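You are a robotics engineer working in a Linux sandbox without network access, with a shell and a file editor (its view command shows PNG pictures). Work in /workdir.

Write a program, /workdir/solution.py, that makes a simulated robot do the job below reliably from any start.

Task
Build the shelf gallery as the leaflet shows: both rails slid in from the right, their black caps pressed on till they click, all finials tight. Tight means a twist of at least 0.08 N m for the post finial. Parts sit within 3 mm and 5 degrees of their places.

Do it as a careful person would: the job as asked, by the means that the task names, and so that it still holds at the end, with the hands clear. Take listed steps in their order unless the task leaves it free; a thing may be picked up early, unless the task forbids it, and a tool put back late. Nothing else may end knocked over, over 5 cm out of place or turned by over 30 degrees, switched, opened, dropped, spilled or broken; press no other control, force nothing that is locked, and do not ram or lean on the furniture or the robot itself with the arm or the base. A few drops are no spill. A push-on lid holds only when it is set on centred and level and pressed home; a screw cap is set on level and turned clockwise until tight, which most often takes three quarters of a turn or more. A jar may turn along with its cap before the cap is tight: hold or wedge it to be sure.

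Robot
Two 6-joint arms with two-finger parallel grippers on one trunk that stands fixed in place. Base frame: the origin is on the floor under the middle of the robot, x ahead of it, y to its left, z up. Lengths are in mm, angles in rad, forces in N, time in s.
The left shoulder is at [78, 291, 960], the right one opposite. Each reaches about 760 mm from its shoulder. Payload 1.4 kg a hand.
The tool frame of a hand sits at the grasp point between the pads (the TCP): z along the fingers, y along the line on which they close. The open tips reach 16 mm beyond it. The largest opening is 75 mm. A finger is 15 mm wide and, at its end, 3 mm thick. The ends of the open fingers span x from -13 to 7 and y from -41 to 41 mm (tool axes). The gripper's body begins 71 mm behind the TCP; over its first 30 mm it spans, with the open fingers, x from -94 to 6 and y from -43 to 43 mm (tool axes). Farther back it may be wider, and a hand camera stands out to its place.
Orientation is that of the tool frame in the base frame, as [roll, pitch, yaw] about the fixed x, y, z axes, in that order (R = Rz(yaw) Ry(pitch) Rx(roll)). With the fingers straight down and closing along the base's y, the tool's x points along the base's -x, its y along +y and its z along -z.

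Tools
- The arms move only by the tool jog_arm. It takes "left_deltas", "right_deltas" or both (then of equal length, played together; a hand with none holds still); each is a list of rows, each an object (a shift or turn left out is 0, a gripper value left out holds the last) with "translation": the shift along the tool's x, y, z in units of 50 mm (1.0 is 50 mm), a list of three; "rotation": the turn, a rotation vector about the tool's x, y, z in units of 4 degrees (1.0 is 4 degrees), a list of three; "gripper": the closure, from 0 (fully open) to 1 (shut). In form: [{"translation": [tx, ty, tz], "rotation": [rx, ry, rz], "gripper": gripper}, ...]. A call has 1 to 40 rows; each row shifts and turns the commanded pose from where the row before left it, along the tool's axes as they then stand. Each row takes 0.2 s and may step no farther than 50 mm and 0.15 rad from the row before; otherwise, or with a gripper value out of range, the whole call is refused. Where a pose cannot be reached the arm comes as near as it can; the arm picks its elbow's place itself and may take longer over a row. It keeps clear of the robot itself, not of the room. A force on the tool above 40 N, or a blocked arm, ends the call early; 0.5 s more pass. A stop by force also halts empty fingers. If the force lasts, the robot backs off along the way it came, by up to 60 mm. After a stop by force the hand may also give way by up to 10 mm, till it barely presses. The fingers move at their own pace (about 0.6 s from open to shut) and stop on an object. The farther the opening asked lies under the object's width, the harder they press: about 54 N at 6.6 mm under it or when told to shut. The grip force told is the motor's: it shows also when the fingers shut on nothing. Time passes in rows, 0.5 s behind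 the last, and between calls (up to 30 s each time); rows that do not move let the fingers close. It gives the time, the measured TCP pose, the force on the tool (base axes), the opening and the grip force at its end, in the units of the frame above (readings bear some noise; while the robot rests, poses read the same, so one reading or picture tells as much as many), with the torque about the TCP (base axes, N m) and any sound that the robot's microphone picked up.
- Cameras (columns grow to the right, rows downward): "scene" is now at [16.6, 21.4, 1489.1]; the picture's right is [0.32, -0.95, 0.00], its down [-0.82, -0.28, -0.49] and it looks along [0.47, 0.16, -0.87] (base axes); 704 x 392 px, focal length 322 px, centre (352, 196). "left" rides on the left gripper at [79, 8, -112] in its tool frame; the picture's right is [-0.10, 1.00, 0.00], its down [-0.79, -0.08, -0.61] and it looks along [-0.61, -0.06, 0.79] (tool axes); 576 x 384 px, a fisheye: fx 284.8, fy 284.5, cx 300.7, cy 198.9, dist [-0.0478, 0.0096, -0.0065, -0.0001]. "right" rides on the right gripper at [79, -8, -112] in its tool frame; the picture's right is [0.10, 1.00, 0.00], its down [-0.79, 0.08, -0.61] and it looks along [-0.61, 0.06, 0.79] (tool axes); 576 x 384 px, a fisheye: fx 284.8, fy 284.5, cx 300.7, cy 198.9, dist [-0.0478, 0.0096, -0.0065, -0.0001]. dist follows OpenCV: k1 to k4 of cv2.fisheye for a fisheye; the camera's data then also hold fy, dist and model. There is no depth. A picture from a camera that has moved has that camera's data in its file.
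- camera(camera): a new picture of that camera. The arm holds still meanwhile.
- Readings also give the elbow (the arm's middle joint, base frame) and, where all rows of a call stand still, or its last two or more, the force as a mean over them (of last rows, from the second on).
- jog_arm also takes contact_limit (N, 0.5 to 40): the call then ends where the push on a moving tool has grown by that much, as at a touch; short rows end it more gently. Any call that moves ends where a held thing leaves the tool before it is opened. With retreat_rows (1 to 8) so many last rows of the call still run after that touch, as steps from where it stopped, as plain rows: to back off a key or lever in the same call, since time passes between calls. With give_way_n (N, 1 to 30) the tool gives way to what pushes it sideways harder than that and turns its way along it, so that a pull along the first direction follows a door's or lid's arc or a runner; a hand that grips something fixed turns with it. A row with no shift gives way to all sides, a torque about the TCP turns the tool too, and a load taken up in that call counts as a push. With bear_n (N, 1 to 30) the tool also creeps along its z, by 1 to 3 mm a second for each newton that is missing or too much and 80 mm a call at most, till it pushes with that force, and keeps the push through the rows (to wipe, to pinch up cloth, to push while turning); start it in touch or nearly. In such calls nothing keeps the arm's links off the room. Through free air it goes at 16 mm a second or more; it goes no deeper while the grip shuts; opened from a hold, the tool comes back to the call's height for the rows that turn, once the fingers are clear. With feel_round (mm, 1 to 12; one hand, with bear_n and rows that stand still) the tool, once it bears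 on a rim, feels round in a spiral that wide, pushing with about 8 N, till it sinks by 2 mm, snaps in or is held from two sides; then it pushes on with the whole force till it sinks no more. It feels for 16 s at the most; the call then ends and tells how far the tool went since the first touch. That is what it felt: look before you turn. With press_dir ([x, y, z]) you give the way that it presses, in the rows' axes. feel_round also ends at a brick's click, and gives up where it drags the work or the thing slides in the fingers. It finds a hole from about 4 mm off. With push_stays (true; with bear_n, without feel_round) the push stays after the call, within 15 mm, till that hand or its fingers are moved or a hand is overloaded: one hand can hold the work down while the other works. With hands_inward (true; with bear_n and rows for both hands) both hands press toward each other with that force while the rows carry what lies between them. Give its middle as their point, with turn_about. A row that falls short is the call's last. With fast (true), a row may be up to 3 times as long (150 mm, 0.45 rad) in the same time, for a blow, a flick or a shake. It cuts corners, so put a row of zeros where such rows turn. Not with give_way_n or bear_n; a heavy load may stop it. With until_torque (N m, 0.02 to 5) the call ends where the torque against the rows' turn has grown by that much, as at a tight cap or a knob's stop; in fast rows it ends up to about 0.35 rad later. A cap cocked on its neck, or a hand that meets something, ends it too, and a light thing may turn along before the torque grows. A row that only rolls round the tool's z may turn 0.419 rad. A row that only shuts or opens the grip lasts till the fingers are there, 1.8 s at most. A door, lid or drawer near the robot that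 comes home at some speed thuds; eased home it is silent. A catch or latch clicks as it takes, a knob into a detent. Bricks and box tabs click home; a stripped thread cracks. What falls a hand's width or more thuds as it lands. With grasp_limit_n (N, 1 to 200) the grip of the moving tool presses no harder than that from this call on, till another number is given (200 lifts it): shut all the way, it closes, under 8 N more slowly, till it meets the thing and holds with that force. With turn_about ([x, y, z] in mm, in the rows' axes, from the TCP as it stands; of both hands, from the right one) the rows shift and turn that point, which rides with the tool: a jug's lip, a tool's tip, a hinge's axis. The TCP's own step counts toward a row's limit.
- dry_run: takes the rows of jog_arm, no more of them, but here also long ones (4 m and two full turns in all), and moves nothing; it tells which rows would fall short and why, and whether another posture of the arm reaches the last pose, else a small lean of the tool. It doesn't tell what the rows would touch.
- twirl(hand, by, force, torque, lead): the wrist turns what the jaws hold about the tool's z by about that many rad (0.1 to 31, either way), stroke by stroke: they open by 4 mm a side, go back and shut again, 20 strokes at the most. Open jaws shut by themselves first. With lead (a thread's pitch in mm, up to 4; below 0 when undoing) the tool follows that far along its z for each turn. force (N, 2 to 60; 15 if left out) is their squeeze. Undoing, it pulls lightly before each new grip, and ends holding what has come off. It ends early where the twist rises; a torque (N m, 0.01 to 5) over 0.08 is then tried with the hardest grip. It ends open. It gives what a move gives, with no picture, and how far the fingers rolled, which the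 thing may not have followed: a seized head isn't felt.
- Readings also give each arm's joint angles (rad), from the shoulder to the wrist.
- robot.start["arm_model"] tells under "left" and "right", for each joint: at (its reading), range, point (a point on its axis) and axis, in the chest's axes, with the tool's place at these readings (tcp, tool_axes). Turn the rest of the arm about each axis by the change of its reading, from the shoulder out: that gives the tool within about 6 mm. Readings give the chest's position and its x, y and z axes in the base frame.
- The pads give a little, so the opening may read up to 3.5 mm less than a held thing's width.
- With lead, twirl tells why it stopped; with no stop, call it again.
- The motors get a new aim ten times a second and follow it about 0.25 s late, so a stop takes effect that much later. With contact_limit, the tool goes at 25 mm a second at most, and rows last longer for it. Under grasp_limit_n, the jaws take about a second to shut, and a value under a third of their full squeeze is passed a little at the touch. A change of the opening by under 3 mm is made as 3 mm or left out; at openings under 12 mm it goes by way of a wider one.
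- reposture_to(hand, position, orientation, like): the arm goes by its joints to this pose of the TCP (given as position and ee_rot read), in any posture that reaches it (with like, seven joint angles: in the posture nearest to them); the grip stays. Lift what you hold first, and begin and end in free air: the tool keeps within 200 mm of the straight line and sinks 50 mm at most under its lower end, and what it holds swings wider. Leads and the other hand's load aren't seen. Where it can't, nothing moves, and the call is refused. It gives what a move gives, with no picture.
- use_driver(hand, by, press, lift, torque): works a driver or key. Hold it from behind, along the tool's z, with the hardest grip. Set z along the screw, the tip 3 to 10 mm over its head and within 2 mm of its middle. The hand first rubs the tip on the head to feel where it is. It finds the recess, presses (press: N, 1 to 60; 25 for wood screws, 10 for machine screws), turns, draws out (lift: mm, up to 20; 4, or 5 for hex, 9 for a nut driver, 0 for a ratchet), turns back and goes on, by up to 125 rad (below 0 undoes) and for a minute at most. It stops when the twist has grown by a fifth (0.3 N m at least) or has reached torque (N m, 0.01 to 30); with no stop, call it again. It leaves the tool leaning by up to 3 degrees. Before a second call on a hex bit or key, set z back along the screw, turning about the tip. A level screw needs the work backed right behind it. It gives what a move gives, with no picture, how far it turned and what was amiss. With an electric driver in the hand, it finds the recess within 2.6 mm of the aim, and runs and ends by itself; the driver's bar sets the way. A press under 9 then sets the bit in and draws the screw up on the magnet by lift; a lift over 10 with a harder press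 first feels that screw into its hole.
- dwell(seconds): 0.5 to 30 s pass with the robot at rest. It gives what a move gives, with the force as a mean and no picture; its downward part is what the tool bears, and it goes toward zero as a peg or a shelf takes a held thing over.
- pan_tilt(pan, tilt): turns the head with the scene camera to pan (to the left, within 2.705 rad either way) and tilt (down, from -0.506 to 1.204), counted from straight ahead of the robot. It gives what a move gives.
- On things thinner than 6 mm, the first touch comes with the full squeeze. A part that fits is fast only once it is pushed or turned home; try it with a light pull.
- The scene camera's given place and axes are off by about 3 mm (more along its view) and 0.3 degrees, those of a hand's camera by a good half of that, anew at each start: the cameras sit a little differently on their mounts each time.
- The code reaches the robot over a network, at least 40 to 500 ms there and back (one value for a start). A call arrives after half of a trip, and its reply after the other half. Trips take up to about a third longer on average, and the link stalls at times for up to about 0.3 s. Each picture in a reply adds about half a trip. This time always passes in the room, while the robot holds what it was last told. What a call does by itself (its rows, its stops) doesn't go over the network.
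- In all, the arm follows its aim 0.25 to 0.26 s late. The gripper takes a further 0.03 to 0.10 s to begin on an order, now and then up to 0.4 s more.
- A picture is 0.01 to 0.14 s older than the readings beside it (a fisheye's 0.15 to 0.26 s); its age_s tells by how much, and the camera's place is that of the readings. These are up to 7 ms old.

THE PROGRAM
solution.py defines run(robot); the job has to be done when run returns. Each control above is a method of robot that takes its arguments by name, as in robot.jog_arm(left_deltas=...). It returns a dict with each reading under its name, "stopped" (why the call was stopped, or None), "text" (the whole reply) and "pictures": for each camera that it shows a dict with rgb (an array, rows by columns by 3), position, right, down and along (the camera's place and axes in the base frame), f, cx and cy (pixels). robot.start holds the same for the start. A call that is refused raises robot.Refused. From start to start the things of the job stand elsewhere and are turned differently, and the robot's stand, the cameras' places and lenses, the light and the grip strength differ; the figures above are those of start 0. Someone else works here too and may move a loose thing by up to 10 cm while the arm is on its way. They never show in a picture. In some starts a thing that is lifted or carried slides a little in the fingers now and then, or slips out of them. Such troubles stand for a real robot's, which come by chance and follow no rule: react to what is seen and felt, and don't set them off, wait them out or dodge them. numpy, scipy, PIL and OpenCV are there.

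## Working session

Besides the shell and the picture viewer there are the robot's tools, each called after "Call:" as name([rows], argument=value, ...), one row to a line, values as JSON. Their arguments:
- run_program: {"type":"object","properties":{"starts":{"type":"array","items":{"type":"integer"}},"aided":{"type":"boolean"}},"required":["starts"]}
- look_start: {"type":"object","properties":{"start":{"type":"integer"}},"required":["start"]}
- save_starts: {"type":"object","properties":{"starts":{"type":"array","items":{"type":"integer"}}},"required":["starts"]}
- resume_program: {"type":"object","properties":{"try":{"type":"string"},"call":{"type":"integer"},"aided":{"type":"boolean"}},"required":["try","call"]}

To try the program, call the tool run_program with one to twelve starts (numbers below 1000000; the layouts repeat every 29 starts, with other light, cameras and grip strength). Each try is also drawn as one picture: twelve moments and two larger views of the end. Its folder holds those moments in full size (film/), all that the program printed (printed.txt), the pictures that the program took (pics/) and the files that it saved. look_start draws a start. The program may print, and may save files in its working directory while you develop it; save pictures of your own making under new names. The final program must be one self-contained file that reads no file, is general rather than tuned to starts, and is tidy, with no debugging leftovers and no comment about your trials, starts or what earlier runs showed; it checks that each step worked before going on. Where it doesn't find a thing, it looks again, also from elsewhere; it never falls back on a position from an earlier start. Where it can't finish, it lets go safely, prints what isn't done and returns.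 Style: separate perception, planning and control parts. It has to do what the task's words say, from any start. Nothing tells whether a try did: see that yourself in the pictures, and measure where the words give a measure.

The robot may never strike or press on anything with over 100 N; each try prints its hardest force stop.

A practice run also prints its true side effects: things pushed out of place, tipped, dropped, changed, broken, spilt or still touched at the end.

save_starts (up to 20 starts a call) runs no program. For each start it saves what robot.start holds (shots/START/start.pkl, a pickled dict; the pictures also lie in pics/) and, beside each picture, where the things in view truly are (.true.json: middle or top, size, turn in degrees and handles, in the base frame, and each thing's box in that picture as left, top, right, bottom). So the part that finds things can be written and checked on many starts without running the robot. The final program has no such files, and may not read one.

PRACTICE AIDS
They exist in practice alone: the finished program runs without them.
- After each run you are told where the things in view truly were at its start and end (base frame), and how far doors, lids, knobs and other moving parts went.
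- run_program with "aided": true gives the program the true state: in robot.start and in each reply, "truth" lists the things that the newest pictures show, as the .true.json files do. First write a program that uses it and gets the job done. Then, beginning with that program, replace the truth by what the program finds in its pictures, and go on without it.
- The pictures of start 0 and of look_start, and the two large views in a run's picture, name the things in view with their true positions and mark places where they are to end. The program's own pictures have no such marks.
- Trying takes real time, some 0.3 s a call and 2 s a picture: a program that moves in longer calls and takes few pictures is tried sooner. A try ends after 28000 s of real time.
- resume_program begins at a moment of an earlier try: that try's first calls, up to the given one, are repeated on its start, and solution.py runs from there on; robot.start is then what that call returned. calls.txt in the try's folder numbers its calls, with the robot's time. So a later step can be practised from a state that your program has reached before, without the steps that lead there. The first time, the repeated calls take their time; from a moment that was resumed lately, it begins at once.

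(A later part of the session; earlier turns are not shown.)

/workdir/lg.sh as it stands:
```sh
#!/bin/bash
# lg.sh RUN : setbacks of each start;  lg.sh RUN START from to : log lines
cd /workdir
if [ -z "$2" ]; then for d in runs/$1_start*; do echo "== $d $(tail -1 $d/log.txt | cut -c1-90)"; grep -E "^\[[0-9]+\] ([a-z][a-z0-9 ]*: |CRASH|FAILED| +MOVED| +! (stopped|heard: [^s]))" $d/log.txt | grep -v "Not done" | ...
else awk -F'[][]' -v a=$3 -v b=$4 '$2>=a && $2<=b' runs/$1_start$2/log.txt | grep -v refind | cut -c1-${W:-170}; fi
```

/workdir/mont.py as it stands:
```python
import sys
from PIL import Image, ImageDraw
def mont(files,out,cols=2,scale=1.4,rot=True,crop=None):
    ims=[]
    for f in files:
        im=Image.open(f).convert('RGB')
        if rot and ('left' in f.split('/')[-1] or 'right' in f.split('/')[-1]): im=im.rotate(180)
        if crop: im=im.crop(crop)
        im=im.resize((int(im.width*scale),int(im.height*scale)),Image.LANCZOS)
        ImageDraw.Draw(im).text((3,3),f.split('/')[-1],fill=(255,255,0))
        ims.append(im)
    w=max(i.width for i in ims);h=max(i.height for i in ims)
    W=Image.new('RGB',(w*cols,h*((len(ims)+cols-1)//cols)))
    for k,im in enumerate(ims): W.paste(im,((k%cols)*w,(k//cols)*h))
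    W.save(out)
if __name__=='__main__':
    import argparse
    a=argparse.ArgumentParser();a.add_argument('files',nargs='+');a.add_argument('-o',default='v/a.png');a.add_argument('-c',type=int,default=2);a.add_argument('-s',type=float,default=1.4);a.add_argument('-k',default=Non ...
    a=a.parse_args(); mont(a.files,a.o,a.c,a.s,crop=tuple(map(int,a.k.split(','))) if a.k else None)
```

```bash
cd /workdir && ./lg.sh 060 170 0 270 | cut -c1-190
```

```text
[36]     #1 head_evidence r rail's head 0.77/47 [-0.1 -0.1  1.7  0.1 -0.   0. ] cams 0.5 0.3 0.1
[36]     #2 head_evidence l rail's head 0.35/41 [ 0.1 -0.6  1.6  0.   0.  -0. ] cams 0.2 1.3 0.3
[36]     #3 head_evidence r rail's head 0.80/50 [ 0.1  1.2 -0.9 -0.  -0.   0. ] cams 0.5 0.3 0.1
[36]     #4 head_evidence l rail's head 0.24/41 [-0.1  0.3  2.4 -0.  -0.   0. ] cams 0.1 0.3 0.2
[36] SURVEY {'board': 1, 'post holder': 1, 'rail rest': 1, 'cap rest': 1, 'rail': 2, 'post': 5, 'finial': 5, 'cap': 2} board [560.  263.5] 101.4
[36]   take post upright [382.3 521.3 778.7] left lean 42 (np.float64(16.0),)
[40]     #5 sight_lying l post 0.75/85 [ 0.8 -0.2  0.5  0.1  0.  -0.9] cams
[44]    grip [-0.5 -0.3  0.4  0.3 -0.1  0.1] gap 15.7
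[56]     #6 sight_held l board 0.82/246 [-0.2  0.  -0.3  0.   0.1  0.2] post 0.81/130 [ 0.1 -0.2 -1.4 -0.1 -0.2 -0.3] cams 1.7
[56]     # held err [0.1 0.1 0.1]
[61]    post in [-1.  -0.7  2.7  0.4  0.8  0.2]
[62]    post [-0.5 -1.   2.9 -0.5  0.1  0.1]
[69]     #7 sight_in_seat l board 0.92/88 [ 0.2 -0.4  1.5 -0.   0.2  0.1] post 0.85/121 [ 0.1 -0.4  0.1  0.1 -0.1  0.7] cams
[69]     #8 sight_in_seat l board 0.92/88 [ 0.2 -0.5  1.4 -0.   0.2  0.1] post 0.85/121 [ 0.2 -0.4 -7.9  0.1 -0.   0.7] cams
[69]     #9 sight_in_seat l board 0.92/88 [ 0.2 -0.4  1.4 -0.   0.2  0.1] post 0.85/121 [ 0.1 -0.4 -3.9  0.1 -0.1  0.7] cams
[69]   inspect post 1 0.1 TRUE [ 1.2 -1.6  0.4] yaw 1 tilt 0 board [556.0, 264.0]
[69] DONE post 1 t=147 TRUE [ 1.2 -1.6  0.4] yaw 1 tilt 0 board [556.0, 264.0]
[69]   take post upright [382.1 594.9 779. ] left lean 30 (np.float64(16.0),)
[73]     #10 sight_lying l post 0.85/78 [ 0.5  2.6 -0.2  0.2  0.  -0.1] cams
[80]    grip [-0.4  0.5  0.9  0.1 -0.1  0.2] gap 15.7
[92]     #11 sight_held l board 0.83/466 [ 0.3  0.6 -0.1 -0.1  0.4  0.2] post 0.79/119 [ 0.4 -0.2 -4.8 -0.   0.2 -0.4] cams 3.1
[92]     # held err [ 0.2  0.3 -0.3]
[96]    post in [ 2.5 -0.9  2.2 -0.2  0.  -0.4]
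[97]    post [ 1.6  0.1  2.5 -0.2 -0.2 -0.3]
[104]     #12 sight_in_seat l board 0.90/213 [-0.2 -0.7  0.1 -0.1  0.4 -0. ] post 0.80/107 [-0.5 -0.4  0.1  0.2 -0.1 -0.2] cams
[104]     #13 sight_in_seat l board 0.88/218 [-0.3 -0.6  0.1 -0.1  0.4  0. ] post 0.57/108 [-0.4 -0.2 -3.1  0.1 -0.1 -0.3] cams
[104]     #14 sight_in_seat l board 0.90/213 [-0.2 -0.7  0.1 -0.1  0.4 -0. ] post 0.80/106 [-0.5 -0.5 -3.9  0.1 -0.1 -0.2] cams
[104]   inspect post 2 0.1 TRUE [-0.2 -0.5  0.4] yaw 1 tilt 0 board [556.0, 264.0]
[104] DONE post 2 t=217 TRUE [-0.2 -0.5  0.4] yaw 1 tilt 0 board [556.0, 264.0]
[104]   take post upright [342.8 316.7 777.9] left lean 24 (np.float64(16.0),)
[108]     #15 sight_lying l post 0.88/77 [ 0.3  1.6  0.4 -0.1  0.1 -0. ] cams
[112]    grip [ 1.  -0.1  0.3 -0.1 -0.1  0.1] gap 15.7
[124]     #16 sight_held l board 0.80/677 [-0.4  0.3  0.4  0.1  0.4  0.2] post 0.82/124 [ 1.1 -0.  -2.1  0.2 -0.2 -0.2] cams 1.4
[124]     # held err [-0.4  0.  -0.3]
[126]    post in [-2.6  0.5  2.   0.2 -0.  -0.5]
[127]    post [-1.  -0.4  1.9  0.3  0.2 -0.5]
[134]     #17 sight_in_seat l board 0.82/229 [ 0.9  0.4  1.1  0.1  0.1 -0.1] post 0.85/120 [ 0.  -0.3  0.  -0.  -0.1 -0.2] cams
[134]     #18 sight_in_seat l board 0.82/229 [ 1.1  0.2  1.1  0.1  0.1 -0.1] post 0.84/120 [ 0.2 -0.3 -8.  -0.1 -0.1 -0.2] cams
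[134]     #19 sight_in_seat l board 0.82/229 [ 1.1  0.2  1.1  0.1  0.1 -0.1] post 0.84/120 [ 0.2 -0.3 -4.  -0.1 -0.1 -0.2] cams
[134]   inspect post 3 0.0 TRUE [0.4 0.1 0.4] yaw 0 tilt 0 board [556.0, 264.0]
[134] DONE post 3 t=284 TRUE [0.4 0.1 0.4] yaw 0 tilt 0 board [556.0, 264.0]
[134]   take post upright [694.1 504.9 778.7] left lean 66 (np.float64(16.0),)
[139]     #20 sight_lying l post 0.93/100 [ 2.8  0.9  0.5  0.2  0.3 -0. ] cams
[144]    grip [ 0.2 -0.6 -0.2 -0.2  0.   0.2] gap 15.7
[156]     #21 sight_held l board 0.80/773 [-0.4  0.1 -1.3  0.1  0.5 -0.1] post 0.81/125 [-0.8 -0.2 -1.4  0.4  0.8  0.1] cams 2.7
[156]     # held err [-0.9 -0.8 -0.1]
[159]    post in [ 2.6 -0.8  6.3 -0.6  0.4 -0.2]
[160]    post [ 1.8 -1.1  1.  -0.   0.2  0.1]
[167]     #22 sight_in_seat l board 0.83/363 [-0.3 -0.3 -1.5  0.1  0.3  0. ] post 0.91/82 [-0.3 -0.4 -0.   0.2 -0.1  0. ] cams
[167]     #23 sight_in_seat l board 0.82/362 [-0.3 -0.3 -1.5  0.1  0.3  0.1] post 0.91/82 [-0.3 -0.4 -8.   0.1 -0.1  0. ] cams
[167]     #24 sight_in_seat l board 0.83/363 [-0.3 -0.3 -1.5  0.1  0.3  0. ] post 0.91/82 [-0.3 -0.4 -4.   0.1 -0.1  0. ] cams
[167]   inspect post 4 -0.0 TRUE [-0.9 -1.5  0.4] yaw 1 tilt 0 board [555.0, 264.0]
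[167] DONE post 4 t=356 TRUE [-0.9 -1.5  0.4] yaw 1 tilt 0 board [555.0, 264.0]
[167]   take post lying [515.1 709.2 740.9] left lean 45 (np.float64(16.0),)
[171]     #25 sight_lying l post 0.80/67 [ 0.5  0.8  1.   0.   0.1 -0.1] cams
[178]    grip [-5.1  2.  -0.8 -0.4 -0.4  0.1] gap 15.7
[190]   set down post lying [290.5 253.  740.5]
[190]   take post lying [290.5 253.  740.5] left lean 39 (np.float64(16.0),)
[194]     #26 sight_lying l post 0.78/86 [-0.4 -5.5  1.4 -0.1 -0.   0.9] cams
[201]    grip [ 0.8  0.4 -4.   0.1  0.  -0.7] gap 15.7
[213]     #27 sight_held l board 0.82/736 [-0.7 -0.2  0.3  0.2  0.4  0.1] post 0.81/135 [-0.8 -0.1 -2.2  0.1  0.4  0.2] cams 1.0
[213]     # held err [ 0.3  1.2 -0.2]
[216]    post in [ 0.6  0.7  2.4 -0.   0.4 -0.2]
[217]    post [-0.5  0.7  1.  -0.4  0.  -0.3]
[224]     #28 sight_in_seat l board 0.84/349 [ 0.1 -0.6  0.1  0.2  0.3  0.1] post 0.87/84 [ 0.4 -0.1 -0.1  0.   0.1  0. ] cams
[224]     #29 sight_in_seat l board 0.84/349 [ 0.1 -0.6  0.1  0.2  0.3  0.1] post 0.87/84 [ 0.4 -0.  -8.   0.   0.   0.1] cams
[224]     #30 sight_in_seat l board 0.84/349 [ 0.1 -0.6  0.1  0.2  0.3  0.1] post 0.87/84 [ 0.4 -0.  -4.   0.   0.1  0.1] cams
[224]   inspect post 5 -0.0 TRUE [-0.1 -1.3  0.4] yaw -90 tilt 0 board [555.0, 264.0]
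[224] DONE post 5 t=472 TRUE [-0.1 -1.3  0.4] yaw -90 tilt 0 board [555.0, 264.0]
[224]   take rail racked [403.9 102.6 750.7] left lean 22 (np.float64(7.8),)
[231]     #31 sight_lying l rail 0.72/161 [-0.9 -1.7 -0.5 -0.1 -0.  -0.1] cams
[236]    grip [-0.  -0.5 -0.4  0.   0.1  0.1] gap 7.0
[249]     #32 sight_held l board 0.84/393 [1.  0.6 1.3 0.1 0.1 0. ] rail 0.72/118 [-0.1 -0.2 -0.9  0.2  1.   0.1] cams 0.7
[249]     # held err [-0.4  3.2 -0.3]
[255]    slide [-17.4  -1.5   0.7   0.3  -2.4  -0.6] lag 16.4 [-0.3  3.3 -1.7] 0.15384615384615385
[258]    slide [-17.8  -1.9  -0.4   0.4  -2.   -0.7] lag 16.4 [ 0.6  3.5 -1. ] 0.15384615384615385
[261]    slide [-17.4  -1.2   1.1   0.5  -2.   -1. ] lag 16.6 [-0.5  2.2 -1.2] 0.15384615384615385
[264]    slide [-17.5  -1.3   1.3   0.4  -1.6  -0.8] lag 16.7 [-1.   3.3 -1.7] 0.15384615384615385
[267] lower rail: the rail does not slide
[267] SETBACK in <lambda> fit_rail thread_rail slide
```

```bash
cd /workdir && cat src/scene.py src/parts.py
```

```text
# ----------------------------------------------------------------------------
# Perception: the things on the table, and refining their poses from views
# ----------------------------------------------------------------------------
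SURE, LIKELY = 0.62, 0.45


class Stance:
    """A way in which a part rests. Cut at `level` over the ground it shows a length by width footprint;
    `poses` are those that the part may have with that footprint on the origin and along x."""

    def __init__(self, name, level, footprint, poses, on_table=False):
        self.name, self.level, self.footprint, self.poses, self.on_table = name, level, footprint, poses, on_table


def upright(*turns):
    return [pose(rot_z(math.radians(a))) for a in turns]


def lying(middle, height, droop, turns=(0, 180), spins=(0,)):
    """Poses on the side, with the point `middle` of the axis at `height` and the far end `droop` degrees down."""
    axes = [rot_z(math.radians(a)) @ rot_y(math.radians(90 + droop)) @ rot_z(math.radians(b))
            for a in turns for b in spins]
    return [pose(R, UP * height - R[:, 2] * middle) for R in axes]


class Kind:
    """`top` is the height of the face on which parts may rest, for kinds that have one."""

    def __init__(self, name, shape, count, stances, top=None):
        self.name, self.shape, self.count, self.stances, self.top = name, shape, count, stances, top


BOARD = Kind("board", BOARD_SHAPE, 1, [Stance("flat", 22, (400, 140), upright(0, 180), True)], BOARD_TOP)
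HOLDER = Kind("post holder", HOLDER_SHAPE, 1, [Stance("flat", 22, (130, 110), upright(0, 90), True)], 24.0)
RAIL_REST = Kind("rail rest", RAIL_REST_SHAPE, 1, [Stance("flat", 8, (220, 90), upright(0), True)], 6.0)
CAP_REST = Kind("cap rest", CAP_REST_SHAPE, 1, [Stance("flat", 8, (90, 40), upright(0), True)], 8.4)
RAIL = Kind("rail", RAIL_SHAPE, 2, [Stance("racked", 20, (360, 8), lying(RAIL_LENGTH / 2, 20, 0), True),
                                    Stance("lying", 6, (360, 8), lying(RAIL_LENGTH / 2, 6, 0.6))])
POST = Kind("post", POST_SHAPE, 5, [Stance("upright", 60, (20, 20), upright(0, 30, 60, 90, 120, 150)),
                                    Stance("lying", 12, (88, 20), lying(46, 10.6, 2.9, spins=(0, 90)))])
FINIAL = Kind("finial", FINIAL_SHAPE, 5, [Stance("lying", 10, (32, 20), lying(16, 10, 5.5, range(0, 360, 45))),
                                          Stance("upright", 12, (22, 22), upright(0))])
CAP = Kind("cap", CAP_SHAPE, 2, [Stance("lying", 8, (24, 15), lying(12, 7.6, 0, range(0, 360, 45))),
                                 Stance("upright", 12, (16, 16), upright(0))])
HEAD = Kind("rail's head", HEAD_SHAPE, 2, [])
STUB = Kind("shaft behind a supposed head", STUB_SHAPE, 0, [])
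END_FOR_END = pose(rot_x(math.pi), UP * RAIL_LENGTH)


class Thing:
    """A part or fixture. It rests in a stance, or rides with its `parent`: the board, or an arm.
    `seat` is the place on the board in which it sits, or into which it is going."""

    def __init__(self, kind, T, stance=None):
        self.kind, self.shape, self.stance = kind, kind.shape, stance
        self.parent, self.local, self.seat = None, T, None

    @property
    def pose(self):
        return self.local if self.parent is None else self.parent.pose @ self.local

    @pose.setter
    def pose(self, T):
        self.local = T if self.parent is None else inverse(self.parent.pose) @ T

    @property
    def middle(self):
        return apply(self.pose, self.shape.middle)

    def attach(self, parent):
        T = self.pose
        self.parent = parent
        self.pose = T


class Freedom:
    """How far a thing may be from its believed pose: spreads of shift (mm) and turn (degrees) in a pivot frame."""

    def __init__(self, thing, shift, turn, pivot=None):
        self.thing, self.spread = thing, np.concatenate([shift, np.radians(turn)])
        self.pivot = pose(p=thing.middle) if pivot is None else pivot


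class Survey:
    """The poses of some things that fit a few views best. `commit` takes them over."""

    CAMERA_SPREAD = vec(0.7, 0.7, 0.7, 0.003, 0.003, 0.003)

    def __init__(self, views, freedoms, things, reaches=(8, 4, 2.5), spacing=4.0):
        self.views, self.freedoms = views, freedoms
        self.believed = {thing: thing.pose for thing in list(things) + [f.thing for f in freedoms]}
        self.slots = {f.thing: k for k, f in enumerate(freedoms)}
        self.moving = [t for t in self.believed if t in self.slots or t.parent in self.slots]
        self.pairs = [(k, thing) for k, view in enumerate(views) for thing in self.moving if view.may_show(thing)]
        sightings = [Sighting(views[k].picture, thing.shape, lambda x, k=k, t=thing: self._seen(k, t, x),
                              lambda x, k=k, t=thing: self._others(k, t, x)) for k, thing in self.pairs]
        cameras = [self.CAMERA_SPREAD * (1 if view.model is views[0].model else 3) for view in views[1:]]
        prior = np.concatenate([f.spread for f in freedoms] + cameras)
        self.fit = Fit(sightings, prior, reaches=reaches, spacing=spacing)

    def pose_of(self, thing, x=None):
        x = self.fit.x if x is None else x
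        T = self.believed[thing]
        for mover in (thing, thing.parent):
            if mover in self.slots:
                k = self.slots[mover]
                pivot = self.freedoms[k].pivot
                T = pivot @ twist(x[6 * k:6 * k + 6]) @ inverse(pivot) @ T
        return T

    def _from_base(self, k, x):
        at = 6 * (len(self.freedoms) + k - 1)
        return self.views[k].from_base if k == 0 else twist(x[at:at + 6]) @ self.views[k].from_base

    def _seen(self, k, thing, x):
        return self._from_base(k, x) @ self.pose_of(thing, x)

    def _others(self, k, thing, x):
        from_base = self._from_base(k, x)
        bodies = [(t.shape, self.pose_of(t, x)) for t in self.believed if t is not thing] + self.views[k].occluders
        return [(shape, from_base @ T) for shape, T in bodies]

    def support(self, thing):
        """The share that the pictures bear out of the visible edges of a thing and of what is fixed to it,
        and how many samples these make."""
        rows = [(s, e) for (_, t), s, e in zip(self.pairs, self.fit.support, self.fit.extent)
                if t is thing or t.parent is thing and t not in self.slots]
        support, extent = np.sum(rows, axis=0) if rows else (0.0, 0.0)
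        return support / max(extent, 1e-6), extent

    def filling(self, thing):
        """The share of the thing's visible area that has its material's colour."""
        total, count = 0.0, 1e-6
        for k, view in enumerate(self.views):
            if (k, thing) in self.pairs:
                v, u = np.nonzero(silhouette(view.lens, [(thing.shape, self._seen(k, thing, self.fit.x))]))
                every = slice(None, None, len(u) // 400 + 1)
                uv = np.column_stack([u, v])[every][view.picture.blocked[v, u][every] == 0]
                bodies = [(thing.shape, self._seen(k, thing, self.fit.x))] + self._others(k, thing, self.fit.x)
                uv = uv[first_hit(bodies, view.lens.rays(uv))[1] == 0]
                total += view.picture.looks_like(thing.shape.material)[uv[:, 1], uv[:, 0]].sum()
                count += len(uv)
        return total / count

    def merit(self, thing):
        return self.support(thing)[0] * min(self.filling(thing) / 0.6, 1.0)

    def confirms(self, thing, share=0.5, extent=12):
        found, length = self.support(thing)
        return found > share and length > extent

    def commit(self):
        poses = {thing: self.pose_of(thing) for thing in self.moving}
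        for thing in sorted(poses, key=lambda t: t.parent is not None):
            thing.pose = poses[thing]


def search(views, things, part, starts, freedoms):
    """The survey that shows a part best, begun from one pose after the other till there is no doubt.

    `freedoms()` gives the freedoms for the part as it then lies."""
    def survey_from(T):
        part.pose = T
        survey = Survey(views, freedoms(), things, (12, 6, 3.5, 2.5))
        share, extent = survey.support(part)
        return (share - 0.35) * extent, survey

    was = part.pose
    merit, best = survey_from(was)
    for T in starts:
        if best.confirms(part, SURE):
            break
        rival, survey = survey_from(T)
        if rival > max(1.2 * merit, 3):
            merit, best = survey_from(survey.pose_of(part))
    part.pose = was
    return best


class Seat:
    """A part's place in the board's frame. The part comes out of it along `way`."""

    def __init__(self, name, kind, T):
        self.name, self.kind, self.pose = name, kind, T
        self.way = T[:3, 2] * (-1 if kind is RAIL else 1)

    def at(self, out, spin=0.0):
        return shifted(self.pose, out * self.way) @ pose(rot_z(spin))

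    def out(self, local):
        return (local - self.pose)[:3, 3] @ self.way


POST_SEATS = [Seat("post %d" % (k + 1), POST, pose(p=socket - UP * TENON)) for k, socket in enumerate(SOCKETS)]
FINIAL_SEATS = [Seat("finial %d" % (k + 1), FINIAL, seat.at(POST_TOP)) for k, seat in enumerate(POST_SEATS)]
RAIL_SEATS = [Seat(name + " rail", RAIL, pose(rot_y(-math.pi / 2), SOCKETS[-1] + vec(POST_WIDTH / 2 + RAIL_HEAD, 0, z - TENON)))
              for name, z in zip(("lower", "upper"), POST_HOLES)]
CAP_SEATS = [Seat("cap of the " + seat.name, CAP, seat.at(CAP_DEPTH - RAIL_LENGTH)) for seat in RAIL_SEATS]


def board_about(board, point):
    return Freedom(board, (3, 3, 2), (0.25, 0.25, 0.4), pose(p=point))


def shaft_goes_on(views, things, T):
    """Whether a rail's shaft is seen behind what looks like its head at T."""
    stub = Thing(STUB, T)
    survey = Survey(views, [Freedom(stub, (2, 2, 0.1), (2, 2, 0.1), T)], things)
    return survey.support(stub)[1] > 6 and survey.merit(stub) > 0.3


def sight_in_seat(views, things, part, outs, least):
    """How far a part stands out of its seat, searched for from each of `outs`; None if it isn't there."""
    board, seat, others, found = part.parent, part.seat, [t for t in things if t is not part], [(least, None)]
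    for out in outs:
        probe = Thing(HEAD if part.kind is RAIL else part.kind, seat.at(out))
        probe.parent = board
        chosen, play = best_views(views, probe, 4), 0.8 + out / 80
        if chosen:
            freedoms = [board_about(board, probe.middle), Freedom(probe, (play, play, 4), (0.7, 0.7, 2.5), probe.pose)]
            survey = Survey(chosen, freedoms, others, (10, 6, 3.5, 2.5))
            merit, T = survey.merit(probe), survey.pose_of(probe)
            if survey.support(probe)[1] > 6 and survey.confirms(board) and merit > least:
                if part.kind is not RAIL or not shaft_goes_on(chosen, others, T):
                    found.append((merit, seat.out(inverse(survey.pose_of(board)) @ T)))
    return max(found, key=lambda entry: entry[0])[1]


def locate_in_seat(views, things, part):
    """Like `sight_in_seat`, from near where the part is believed to be; a rail is then sought all along its way."""
    out, (step, least) = part.seat.out(part.local), (8, 0.4) if part.kind is RAIL else (4, LIKELY)
    found = sight_in_seat(views, things, part, {max(round(out + step * k), 0) for k in range(-2, 3)}, least)
    if found is None and part.kind is RAIL:
        found = sight_in_seat(views, things, part, range(0, 270, step), 0.5)
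    return found


# ----------------------------------------------------------------------------
# Perception: finding things in overhead maps made from several views
# ----------------------------------------------------------------------------
def vote(views, material, points, explained=()):
    """From -1 to 1 for each of the points (m, n, 3): whether the views show the material there.

    What is seen of the bodies in `explained` doesn't count."""
    total, weight = 0.0, 0.02
    for view in views:
        clear = 1 - np.maximum(view.picture.blocked, view.mask_of(explained, view.from_base, 2))
        clear[[0, -1]], clear[:, [0, -1]] = 0, 0
        seen = apply(view.from_base, points)
        uv = view.lens.project(seen)
        w = read_along(clear, uv) * (seen[..., 2] > 0) * (300 / np.linalg.norm(seen, axis=-1).clip(200)) ** 2
        total = total + w * (2 * read_along(view.picture.looks_like(material), uv) - 1)
        weight = weight + w
    return (total / weight).astype(np.float32)


def solidity(views, thing):
    """The vote for the least convincing third of a part's axis, or for a fixture's middle."""
    points = BEADS[thing.kind][:, :3] if thing.kind in BEADS else [thing.shape.middle]
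    votes = np.sort(vote(views, thing.shape.material, apply(thing.pose, points)[None])[0])
    return votes[:math.ceil(len(votes) / 3)].mean()


class Overhead:
    """A grid over the table on which the views vote for materials."""

    def __init__(self, views, low, high, cell):
        self.views, self.cell = views, cell
        self.xy = np.stack(np.meshgrid(*[np.arange(a, b, cell) for a, b in zip(low, high)], indexing="ij"), -1)

    def votes(self, material, z, explained=()):
        return vote(self.views, material, np.dstack([self.xy, np.broadcast_to(z, self.xy.shape[:2])]), explained)

    def places(self, votes, length, width, most):
        """The best few (score, x, y, turn) for a footprint with the material inside and not around it."""
        rim = max(8.0, 0.12 * width)
        half = int((math.hypot(length, width) / 2 + rim) / self.cell) + 2
        x, y = np.indices((2 * half + 1,) * 2) * self.cell - half * self.cell
        best, best_turn = np.full(votes.shape, -1.0), np.zeros(votes.shape)
        count = 1 if length == width else int(np.clip(math.pi * length / min(width, 40), 8, 120))
        for turn in np.arange(count) * math.pi / count:
            u, v = x * math.cos(turn) + y * math.sin(turn), y * math.cos(turn) - x * math.sin(turn)
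            out = np.maximum(np.abs(u) - length / 2, np.abs(v) - width / 2)
            inside, around = ramp(out, 0, -self.cell), (out > 2) & (out < rim + 2)
            kernel = (0.6 * inside / inside.sum() - 0.4 * around / around.sum()).astype(np.float32)
            score = cv2.filter2D(votes, -1, kernel, borderType=cv2.BORDER_CONSTANT)
            best_turn[score > best], best = turn, np.maximum(best, score)
        found = []
        while len(found) < most and best.max() > 0.2:
            at = np.unravel_index(best.argmax(), best.shape)
            found.append((best[at], *self.xy[at], best_turn[at]))
            local = (self.xy - self.xy[at]) @ rot_z(best_turn[at])[:2, :2]
            best[(np.abs(local) < vec(length, width) * 0.7 + 4).all(-1)] = -1
        return found


def ground_height(things, xy):
    """Height of what lies under the points: the table, or the top of a fixture."""
    z = np.full(np.shape(xy)[:-1], TABLE_Z)
    for thing in things:
        if thing.kind.top is not None:
            local = (xy - thing.pose[:2, 3]) @ thing.pose[:2, :2]
            z[(np.abs(local) < thing.shape.corners.max(0)[:2]).all(-1)] = TABLE_Z + thing.kind.top
    return z


def best_views(views, thing, count):
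    """The views that show most of a thing, each from a different direction."""
    corners = apply(thing.pose, thing.shape.corners[::max(len(thing.shape.corners) // 16, 1)])
    worth = np.array([view.shows(corners).mean() / np.linalg.norm(view.camera[:3, 3] - thing.middle) for view in views])
    sights = np.array([unit(view.camera[:3, 3] - thing.middle) for view in views])
    chosen = []
    while len(chosen) < count and worth.max(initial=0) > 0:
        k = worth.argmax()
        chosen.append(views[k])
        worth = worth * (1 - 0.5 * ramp(sights @ sights[k], 0.8, 1.0))
        worth[k] = 0
    return chosen


def try_place(views, things, kind, stance, place, slack):
    """The best-fitting thing of a kind at a place on the table, as a list of at most one (merit, thing)."""
    _, x, y, turn = place
    z = TABLE_Z if stance.on_table else float(ground_height(things, vec(x, y)))
    swing = min(20.0, 600 * slack / stance.footprint[0])
    tilt = 0.3 if kind.top else 1.5
    best = None
    for local in stance.poses:
        thing = Thing(kind, pose(rot_z(turn), vec(x, y, z)) @ local, stance)
        chosen = best_views(views, thing, 4)
        if chosen:
            freedom = Freedom(thing, (5 * slack, 5 * slack, 1.5 * slack), (tilt * slack, tilt * slack, swing))
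            survey = Survey(chosen, [freedom], things, (10 * slack, 6, 3.5, 2.5), 5.0)
            share, extent = survey.support(thing)
            if extent > 12 and (best is None or share > best[0]):
                best = share, thing, survey
    if best is None:
        return []
    share, thing, survey = best
    survey.commit()
    merit = survey.merit(thing)
    if kind is RAIL:
        thing.pose = max((thing.pose, thing.pose @ END_FOR_END), key=lambda T: head_evidence(views, things, T))
        merit = (merit + solidity(views, thing)) / 2
    return [(merit, thing)]


def restance(view, things, part):
    """Gives a small part another stance if a close view fits that clearly better. Returns whether it does."""
    others, place = [t for t in things if t is not part], (0, *part.middle[:2], 0)
    tried = [(merit + 0.13 * (stance is part.stance), thing) for stance in part.kind.stances
             for merit, thing in try_place([view], others, part.kind, stance, place, 1.0)]
    merit, found = max(tried, key=lambda entry: entry[0], default=(0, part))
    if merit < SURE or found.stance is part.stance:
        return False
    part.pose, part.stance = found.pose, found.stance
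    return True


def head_evidence(views, things, T):
    """Above zero where the views show a rail's head at T, below where they show that there is none."""
    head = Thing(HEAD, T)
    chosen = best_views(views, head, 4)
    if not chosen:
        return 0.0
    survey = Survey(chosen, [Freedom(head, (1, 1, 3), (1, 1, 1), T)], things)
    return (survey.merit(head) - 0.3) * survey.support(head)[1]


def find(views, things, kind, wanted, area, slack=1.0):
    """Up to `wanted` things of a kind that the views show in an area (two corners), besides the known `things`."""
    overhead = Overhead(views, *area, 2.0 if kind.top is None else 4.0)
    material, tried = kind.shape.material, []
    ground = ground_height(things, overhead.xy)

    def best(least):
        chosen = []
        for merit, thing in sorted(tried, key=lambda entry: -entry[0]):
            if merit > least and not any(overlap(thing, other) for other in list(things) + chosen):
                chosen.append(thing)
        return chosen[:wanted]

    for stance in kind.stances:
        explained = [(t.shape, t.pose) for t in list(things) + best(SURE) if t.shape.material == material]
        votes = overhead.votes(material, stance.level + (TABLE_Z if stance.on_table else ground), explained)
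        for place in overhead.places(votes, *stance.footprint, wanted - len(best(SURE)) + 3):
            tried += try_place(views, list(things) + best(SURE), kind, stance, place, slack)
            if len(best(SURE)) == wanted:
                return best(SURE)
    return best(LIKELY)


def board_guesses(views):
    """Rough poses of the board, either way round, from views of arms that aren't calibrated yet."""
    overhead = Overhead(views, (150, -500), (950, 700), 4.0)
    places = overhead.places(overhead.votes("board", TABLE_Z + BOARD_TOP), *BOARD.stances[0].footprint, 1)
    return [pose(rot_z(turn), vec(x, y, TABLE_Z)) @ local for _, x, y, turn in places for local in BOARD.stances[0].poses]


def refind_board(views, things, board):
    """Follows the board, with what is fitted to it, to where the views show it. Returns whether they do."""
    was, found = board.pose, []
    moved = [T for T in board_guesses(views) if T[:3, 0] @ was[:3, 0] > 0]
    for board.pose in [was] + moved:
        survey = Survey(best_views(views, board, 6), [Freedom(board, (10, 10, 1), (0.1, 0.1, 3))], things, (20, 10, 5, 2.5), 6.0)
        found.append((survey.support(board)[0], survey.pose_of(board)))
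    share, T = max(found, key=lambda entry: entry[0])
    board.pose = pose(rot_z(math.atan2(T[1, 0], T[0, 0])), vec(T[0, 3], T[1, 3], TABLE_Z)) if share > LIKELY else was
    return share > LIKELY


def table_area(views):
    """Two corners of the table top: the largest patch of its colour."""
    overhead = Overhead(views, (100, -800), (1100, 1000), 8.0)
    votes = cv2.blur(overhead.votes("table", TABLE_Z), (3, 3))
    _, labels, stats, _ = cv2.connectedComponentsWithStats((votes > -0.2).astype(np.uint8) & (votes != 0))
    xy = overhead.xy[labels == 1 + stats[1:, cv2.CC_STAT_AREA].argmax()]
    return np.percentile(xy, 0.5, axis=0) - 15, np.percentile(xy, 99.5, axis=0) + 15


def overlap(a, b):
    """Whether two things claim the same room."""
    return min(b.shape.distance(apply(inverse(b.pose), a.middle)), a.shape.distance(apply(inverse(a.pose), b.middle))) < 3.0


class Clutter:
    """Height map of what stands on the table besides the kit. The leaflet leans away from the robot."""

    CELL, SLOPE, HIGHEST = 6.0, 1.4, 270.0

    def __init__(self, views, things, area):
        self.low = area[0] + 45
        overhead = Overhead(views, self.low, area[1] - 45, self.CELL)
        foreign = overhead.votes("table", TABLE_Z, [(t.shape, t.pose) for t in things]) < -0.6
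        foreign = cv2.morphologyEx(foreign.astype(np.uint8), cv2.MORPH_OPEN, np.ones((9, 9), np.uint8))
        foreign[-1] = 1
        behind = np.maximum.accumulate(cv2.dilate(foreign, np.ones((5, 5), np.uint8)), axis=0)
        self.heights = TABLE_Z + np.minimum(np.cumsum(behind, axis=0) * self.CELL * self.SLOPE, self.HIGHEST)

    def height(self, xy):
        cell = np.clip(((xy - self.low) / self.CELL).round().astype(int), 0, np.array(self.heights.shape) - 1)
        return self.heights[cell[..., 0], cell[..., 1]]


# ----------------------------------------------------------------------------
# Perception: the kit's parts and the gripper, in their own frames (mm)
# ----------------------------------------------------------------------------
TABLE_Z = 730.0
BOARD_TOP = 24.0
SOCKETS = np.array([(x, -45.0, BOARD_TOP) for x in (-160.0, -80.0, 0.0, 80.0, 160.0)])
TENON, POST_WIDTH, POST_TOP, STUD_TOP = 17.0, 16.0, 87.2, 95.2
POST_HOLES = (38.2, 70.5)
RAIL_LENGTH, RAIL_WIDTH, RAIL_HEAD = 363.0, 7.8, 7.5
CAP_LENGTH, CAP_DEPTH = 24.0, 14.5
FINIAL_WIDTH, THREAD_LENGTH, THREAD_PITCH = 20.4, 6.0, 1.0


def socket_mark(centre, side=12.3):
    return centre + vec((-1, -1, 0), (1, -1, 0), (1, 1, 0), (-1, 1, 0)) * side / 2, UP, DARK_MARK


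def hole_mark(sign, height):
    return ring(6.4, 0, 16)[:, [2, 0, 1]] + vec(sign * POST_WIDTH / 2, 0, height), vec(sign, 0, 0), ANY_MARK


def slab(material, length, width, height, marks=()):
    return Shape(material, [box((-length / 2, length / 2), (-width / 2, width / 2), (0, height))], marks)


# The board's x runs towards the leaflet's right. Posts and finials have z from their foot up, with a post's
# holes along x; a rail has z from its head to its tip, a cap from its mouth to its closed end.
BOARD_SHAPE = slab("board", 400, 140, BOARD_TOP, [socket_mark(s) for s in SOCKETS])
POST_SHAPE = Shape("brass", [square_bar(11.4, 0, TENON), square_bar(23.5, TENON, 20.5),
                             square_bar(POST_WIDTH, 20.5, POST_TOP), turned((2.6, POST_TOP), (2.6, STUD_TOP), count=12)],
                   [hole_mark(s, h) for s in (1, -1) for h in POST_HOLES])
FINIAL_SHAPE = Shape("brass", [turned((10.2, 0), (10.2, 13.2)), ball(9.2, 22.6)], [(ring(4.1, 0, 12), -UP, ANY_MARK)])
RAIL_SHAPE = Shape("brass", [turned((7.8, 0), (7.8, RAIL_HEAD)),
                             turned((3.9, RAIL_HEAD), (3.9, RAIL_LENGTH - 4), (2, RAIL_LENGTH), count=16)])
HEAD_SHAPE = Shape("brass", RAIL_SHAPE.solids[:1])
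STUB_SHAPE = Shape("brass", [turned((3.9, -45), (3.9, -5), count=16)])
CAP_SHAPE = Shape("black", [turned((7.6, 0), (7.6, 19.5), (4.7, CAP_LENGTH))])
HOLDER_SHAPE = slab("wood", 130, 110, 24)
CAP_REST_SHAPE = slab("wood", 90, 40, 9.5)
RAIL_REST_SHAPE = Shape("wood", [box((-110, 110), (-45, 45), (0, 6))] +
                        [box((94 * s, 106 * s), (-42, 42), (6, 17)) for s in (1, -1)])


def finger_shape(sign):
    def level(z, front, back, thickness):
        return [(x, y * sign, z) for x in (front, back) for y in (0, thickness)]
    tip, knee, heel = level(14.5, 6.5, -4.4, 3), level(-11, 6.6, -24.4, 7.2), level(-50, 6.8, -44, 23.1)
    return Shape("black", [Solid(tip + knee), Solid(knee + heel)])


FINGERS = {s: finger_shape(s) for s in (1, -1)}
FINGER_ROOTS = {s: Shape("black", [box((-60, 8), (0, 25 * s), (-66, -48))]) for s in (1, -1)}
SLIDES = {s: Shape("black", [box((-60, 8), (-36 * s, 25 * s), (-70, -62))]) for s in (1, -1)}
PALM = Shape("black", [box((-85, -18), (-50, 50), (-125, -68))])
CAMERA_MOUNT = {side: pose(rot_z(s * 0.0975) @ vec((0, -0.7907, -0.6122), (1, 0, 0), (0, -0.6122, 0.7907)),
                           vec(79.0, s * 7.7, -113.1)) for side, s in (("left", 1), ("right", -1))}


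def finger_bodies(gap):
    """The fingers as (shape, pose in tool axes) at an opening."""
    return [(FINGERS[s], pose(p=vec(0, s * gap / 2, 0))) for s in (1, -1)]


def hand_bodies(side, gap):
    """What its own camera sees of the gripper behind the fingers."""
    at = {s: pose(p=vec(0, s * gap / 2, 0)) for s in (1, -1)}
    near = 1 if side == "left" else -1
    return [(FINGER_ROOTS[1], at[1]), (FINGER_ROOTS[-1], at[-1]), (SLIDES[near], at[near]), (PALM, np.eye(4))]


def silhouette(lens, bodies, grow=0):
    """Mask of the (shape, pose in camera axes) bodies, widened by `grow` pixels."""
    mask = np.zeros((lens.height, lens.width), np.uint8)
    for shape, T in bodies:
        for solid in shape.solids:
            for piece in solid.slices:
                piece = apply(T, piece)
                piece = piece[piece[:, 2] > 5]
                if len(piece) > 2:
                    uv = np.clip(lens.project(piece), -2000, 2000)
                    cv2.fillConvexPoly(mask, cv2.convexHull(np.round(uv * 16).astype(np.int32)), 1, shift=4)
    if grow:
        mask = cv2.dilate(mask, cv2.getStructuringElement(cv2.MORPH_ELLIPSE, (2 * grow + 1, 2 * grow + 1)))
    return mask
```

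```bash
cd /workdir && ls runs/060_start170 | grep -E "my_02[5-8]" && python mont.py runs/060_start170/my_025* runs/060_start170/my_026* runs/060_start170/my_027* runs/060_start170/my_028* -o v/a.png -c 2 -s 0.9; cat src/edges.py; cat rp.py
```

```text
my_025_sight_lying_post.jpg
my_026_sight_lying_post.jpg
my_027_sight_held_post.jpg
my_028_sight_in_seat_post.jpg


# ----------------------------------------------------------------------------
# Perception: colour channels of a picture, and fitting shapes to its edges
# ----------------------------------------------------------------------------
def ramp(x, zero_at, one_at):
    return np.clip((x - zero_at) / (one_at - zero_at), 0, 1)


def closed(image, size):
    """The image with dips narrower than `size` pixels filled."""
    return cv2.morphologyEx(image, cv2.MORPH_CLOSE, np.ones((size, size), np.uint8))


class Picture:
    """A picture with one channel per material that is high on that material and low around it."""

    def __init__(self, raw, table_tint=None):
        self.lens = Lens(raw)
        self.rgb = raw["rgb"].astype(np.float32)
        smooth = cv2.GaussianBlur(self.rgb, (0, 0), 0.6)
        log = np.log(smooth + 6)
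        red, yellow = log[..., 0] - log[..., 1], log[..., 1] - log[..., 2]
        self.light = np.log(smooth.mean(2) + 6)
        self.tint, self.table_share = self._table_tint(red, yellow, self.light)
        if table_tint is not None and self.table_share < 0.08:
            self.tint = table_tint
        self.red, self.yellow = red - float(self.tint[0]), yellow - float(self.tint[1])
        self.brass = np.maximum(ramp(self.yellow - 2 * self.red, -0.25, -0.17) * ramp(self.yellow, 0.1, 0.25),
                                ramp(self.yellow, 0.5, 0.6))
        self.glare = self._glare(smooth, self.brass)
        v, u = np.indices(red.shape)
        self.rim = (np.hypot(u - self.lens.centre[0], v - self.lens.centre[1]) > 0.99 * self.lens.f[0]).astype(np.uint8)
        self.blocked = self.rim.astype(np.float32)
        self.likeness = {}

    @staticmethod
    def _table_tint(red, yellow, light):
        """Log chroma of the blue-green table top: the least red of the picture's large areas."""
        lit = light[::3, ::3] > math.log(45)
        u, v = (cv2.blur(c, (3, 3))[::3, ::3][lit] for c in (red, yellow))
        if len(u) < 100:
            return vec(-0.13, 0.03), 0.0
        near = np.abs(u - np.percentile(u, 4)) < 0.04
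        tint = vec(np.median(u[near]), np.median(v[near]))
        return tint, near.sum() / lit.size * (tint[0] < 0)

    @staticmethod
    def _glare(smooth, brass):
        """Bright spots amid brass, and small burnt-out patches that border on it."""
        bright = ramp(smooth[..., 0], 200, 245) * ramp(smooth[..., 1], 170, 220)
        level = smooth[..., :2].min(2)
        burnt = ramp(level / max(np.percentile(level, 99.95), 205), 0.72, 0.88)
        count, labels = cv2.connectedComponents(cv2.dilate((burnt == 1).astype(np.uint8), np.ones((5, 5), np.uint8)))
        area, brassy = np.bincount(labels.ravel()), np.bincount(labels.ravel(), brass.ravel())
        patches = (np.arange(count) > 0) & (area < 4000) & (brassy > 0.03 * area)
        return np.maximum(bright * closed(brass, 21), burnt * patches[labels])

    def looks_like(self, material):
        """Per pixel, from 0 to 1."""
        if material not in self.likeness:
            self.likeness[material] = self._likeness(material)
        return self.likeness[material]

    def _likeness(self, material):
        red, yellow = self.red, self.yellow
        if material == "brass":
            return np.maximum(self.brass, self.glare)
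        if material == "wood":
            return ramp(red, 0.14, 0.22) * ramp(yellow - red, -0.14, -0.08) * ramp(yellow - 2 * red, -0.12, -0.2)
        if material == "board":
            return ramp(red - yellow, 0.09, 0.16) * ramp(red, 0.13, 0.2)
        if material == "table":
            return ramp(red, 0.085, 0.05) * ramp(yellow, 0.12, 0.07)
        dark = ramp(closed(self.light, 45) - self.light, 0.25, 0.55)
        return closed(dark * ramp(red, 0.02, 0.06) * ramp(red + yellow, 0.65, 0.45), 7)

    def channel(self, material):
        if material == "brass":
            return np.maximum(np.minimum(self.yellow, 0.9), 0.7 * self.glare) / 0.25
        if material == "board":
            return np.minimum(self.red, 0.3) / 0.1
        if material == "wood":
            return np.minimum(self.red + self.yellow, 0.8) / 0.3
        return -self.light / 0.35


def read_along(image, uv):
    return cv2.remap(image, uv[..., 0].astype(np.float32), uv[..., 1].astype(np.float32), cv2.INTER_LINEAR,
                     borderMode=cv2.BORDER_REPLICATE)


class EdgeMatches:
    """Samples on a shape's visible edges, each with the picture's edges found along its normal."""

    CANDIDATES = 4

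    def __init__(self, picture, shape, T, others, reach, spacing=4.0, creases=True):
        lens = self.lens = picture.lens
        eye = -T[:3, :3].T @ T[:3, 3]
        points, tangents, inward, kinds, weights = shape.edge_samples(eye, spacing / lens.f[0])
        rays = apply(T, points)
        uv = lens.project(rays)
        along = lens.project(rays + 0.2 * tangents @ T[:3, :3].T) - uv
        along /= np.maximum(np.linalg.norm(along, axis=1, keepdims=True), 1e-9)
        normals = along[:, ::-1] * vec(1, -1)
        inward /= np.linalg.norm(inward, axis=1, keepdims=True)
        normals[np.einsum("ij,ij->i", lens.project(rays + 0.2 * inward @ T[:3, :3].T) - uv, normals) > 0] *= -1
        keep = (rays[:, 2] > 5) & (uv > 3).all(1) & (uv < vec(lens.width - 4, lens.height - 4)).all(1)
        if keep.any():
            keep &= read_along(picture.blocked, uv[:, None])[:, 0] < 0.01
        index = np.flatnonzero(keep)
        index = index[shape.entry(eye, points[index] - eye, -0.15) > 0.999]
        index = index[first_hit(others, rays[index], 0.3)[0] > 0.99]
        kin = [(shape, T)] + [body for body in others if body[0].material == shape.material]
        backed = first_hit(kin, lens.rays(uv[index] + 2.0 * normals[index]))[1] >= 0
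        self.points, self.uv, self.normals, self.weights = points[index], uv[index], normals[index], weights[index]
        self.kinds = np.where(backed & (kinds[index] == OUTLINE), CREASE, kinds[index])
        self.weights = self.weights * vec(1.0, 0.35 * creases, 1.0, 0.5)[self.kinds]
        self.offsets = np.zeros((len(index), self.CANDIDATES))
        self.scores = np.zeros((len(index), self.CANDIDATES))
        if len(index):
            self._search(picture, shape.material, reach)

    def _search(self, picture, material, reach):
        steps = np.arange(-reach - 3, reach + 3.01, 0.5)
        line = self.uv[:, None] + steps[None, :, None] * self.normals[:, None]
        side = self.normals[:, None, ::-1] * vec(1, -1)

        def profile(image):
            return (read_along(image, line - side) + read_along(image, line) + read_along(image, line + side)) / 3

        def drop(values):
            return (values[:, 0:-12] + values[:, 2:-10] - values[:, 10:-2] - values[:, 12:]) / 2

        rgb = profile(picture.rgb)
        slope = np.linalg.norm(rgb[:, 7:-3] - rgb[:, 3:-7], axis=2)
        left, here, right = slope[:, :-2], slope[:, 1:-1], slope[:, 2:]
        level = (rgb[:, 2:-10] + rgb[:, 10:-2]).mean(2) / 2
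        strength = np.clip(here / (4 + 0.3 * level) - 0.25, 0, 1)
        score = strength.copy()
        outline, dark = self.kinds == OUTLINE, self.kinds == DARK_MARK
        score[outline] = (np.clip(drop(profile(picture.channel(material))) - 0.15, 0, 1) * np.sqrt(strength))[outline]
        score[dark] = np.clip(-drop(profile(picture.light)) / 0.6 - 0.2, 0, 1)[dark]
        score *= (here >= left) & (here > right) & (read_along(picture.blocked, line)[:, 6:-6] < 0.01)
        best = np.argsort(-score, axis=1)[:, :self.CANDIDATES]
        rows = np.arange(len(score))[:, None]
        bend = np.minimum(left + right - 2 * here, -1e-6)
        shift = np.clip(0.5 * (left - right) / bend, -0.5, 0.5)
        self.offsets = steps[6:-6][best] + 0.5 * shift[rows, best]
        self.scores = score[rows, best]

    def moved(self, T):
        """How far (px) each sample has moved along its normal with the shape at pose T."""
        return np.einsum("ij,ij->i", self.lens.project(apply(T, self.points)) - self.uv, self.normals)

    def pull(self, moved, sigma):
        """Offset that each sample is drawn to, and the support (0 to 1) that it has there."""
        like = self.scores * np.exp(-0.5 * ((self.offsets - moved[:, None]) / sigma) ** 2)
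        sharp = like ** 2
        return (sharp * self.offsets).sum(1) / (sharp.sum(1) + 1e-12), like.max(1, initial=0)


class Sighting:
    """A shape in a picture. For the fit's parameters, `place` gives its pose in camera axes and `others`
    the bodies that may hide it."""

    def __init__(self, picture, shape, place, others=lambda x: [], creases=True):
        self.picture, self.shape, self.place, self.others, self.creases = picture, shape, place, others, creases


class Fit:
    """Parameters (zero-mean, with prior covariance) that lay the sightings' edges on the pictures'."""

    EDGE_NOISE = 1.2

    def __init__(self, sightings, prior, start=None, reaches=(8, 4, 2.5), spacing=4.0):
        prior = np.asarray(prior, float)
        prior = np.diag(prior ** 2) if prior.ndim == 1 else prior
        self.prior_info = np.linalg.inv(prior)
        self.steps = np.minimum(np.sqrt(np.diag(prior)) * 1e-3, 1e-3)
        self.x = np.zeros(len(prior)) if start is None else np.array(start, float)
        self.sightings = sightings
        for reach in reaches:
            self.matches = [EdgeMatches(s.picture, s.shape, s.place(self.x), s.others(self.x), reach, spacing, s.creases)
                            for s in sightings]
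            self._settle([max(reach * k, 0.8) for k in (0.7, 0.5, 0.35, 0.25, 0.25)])
        self.support, self.extent = [], []
        for s, m in zip(sightings, self.matches):
            self.support.append(m.pull(m.moved(s.place(self.x)), 1.0)[1] @ m.weights)
            self.extent.append(m.weights.sum())
        self.share = sum(self.support) / max(sum(self.extent), 1e-6)
        self.covariance = np.linalg.inv(self.info + self.prior_info)
        self.surprise = self.x @ self.prior_info @ self.x

    def _settle(self, sigmas):
        origin = self.x.copy()
        moved, slopes = [], []
        for s, m in zip(self.sightings, self.matches):
            T = s.place(origin)
            moved.append(m.moved(T))
            slope = np.zeros((len(m.points), len(origin)))
            for k, h in enumerate(self.steps):
                nudged = origin.copy()
                nudged[k] += h
                N = s.place(nudged)
                if not np.array_equal(N, T):
                    slope[:, k] = (m.moved(N) - moved[-1]) / h
            slopes.append(slope)
        for sigma in sigmas:
            self.info, gradient = np.zeros_like(self.prior_info), -self.prior_info @ self.x
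            for m, base, slope in zip(self.matches, moved, slopes):
                now = base + slope @ (self.x - origin)
                target, support = m.pull(now, sigma)
                w = m.weights * support / (support + 0.25) / max(self.EDGE_NOISE, sigma) ** 2
                self.info += (slope * w[:, None]).T @ slope
                gradient += slope.T @ (w * (target - now))
            self.x = self.x + np.linalg.solve(self.info + self.prior_info, gradient)
from rv import *
def replay(run,n):
    """views, things, freedoms of a logged Survey"""
    d=pickle.load(open(f'/workdir/runs/{run}/sv_{n:03d}.pkl','rb')); pics=sorted(glob.glob(f'/workdir/runs/{run}/pics/*_left.png')+glob.glob(f'/workdir/runs/{run}/pics/*_right.png'))
    V=[]; M={}
    for idx,side,q,gap,tint,occ,x,mount in d['views']:
        if side not in M: m=M[side]=ArmModel(side); m.set(x); m.mount=mount; m.calibrated=True
        best=None
        for f in pics:
            if side not in f.split('/')[-1]: continue
            j=json.load(open(f[:-4]+'.json')); e=np.abs(solve_joints(side,reported_camera_pose(j)@inverse(CAMERA_MOUNT[side]))-q).max()
            if best is None or e<best[0]-1e-4: best=e,f
        V.append(View(loadpic(best[1]),M[side],q,gap,tint,list(zip([FINGERS[1],FINGERS[-1],HAND_SHAPE],occ))))
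    T=[Thing(KINDS_.get(k,HEAD),P) for k,P,_ in d['things']]
    for t,(_,P,p) in zip(T,d['things']):
        if p is not None: t.attach(T[p])
    F=[]
    for k,sp,pv in d['freedoms']:
        f=Freedom(T[k],sp[:3],np.degrees(sp[3:]),pv); F.append(f)
    return V,T,F,d['args']
```

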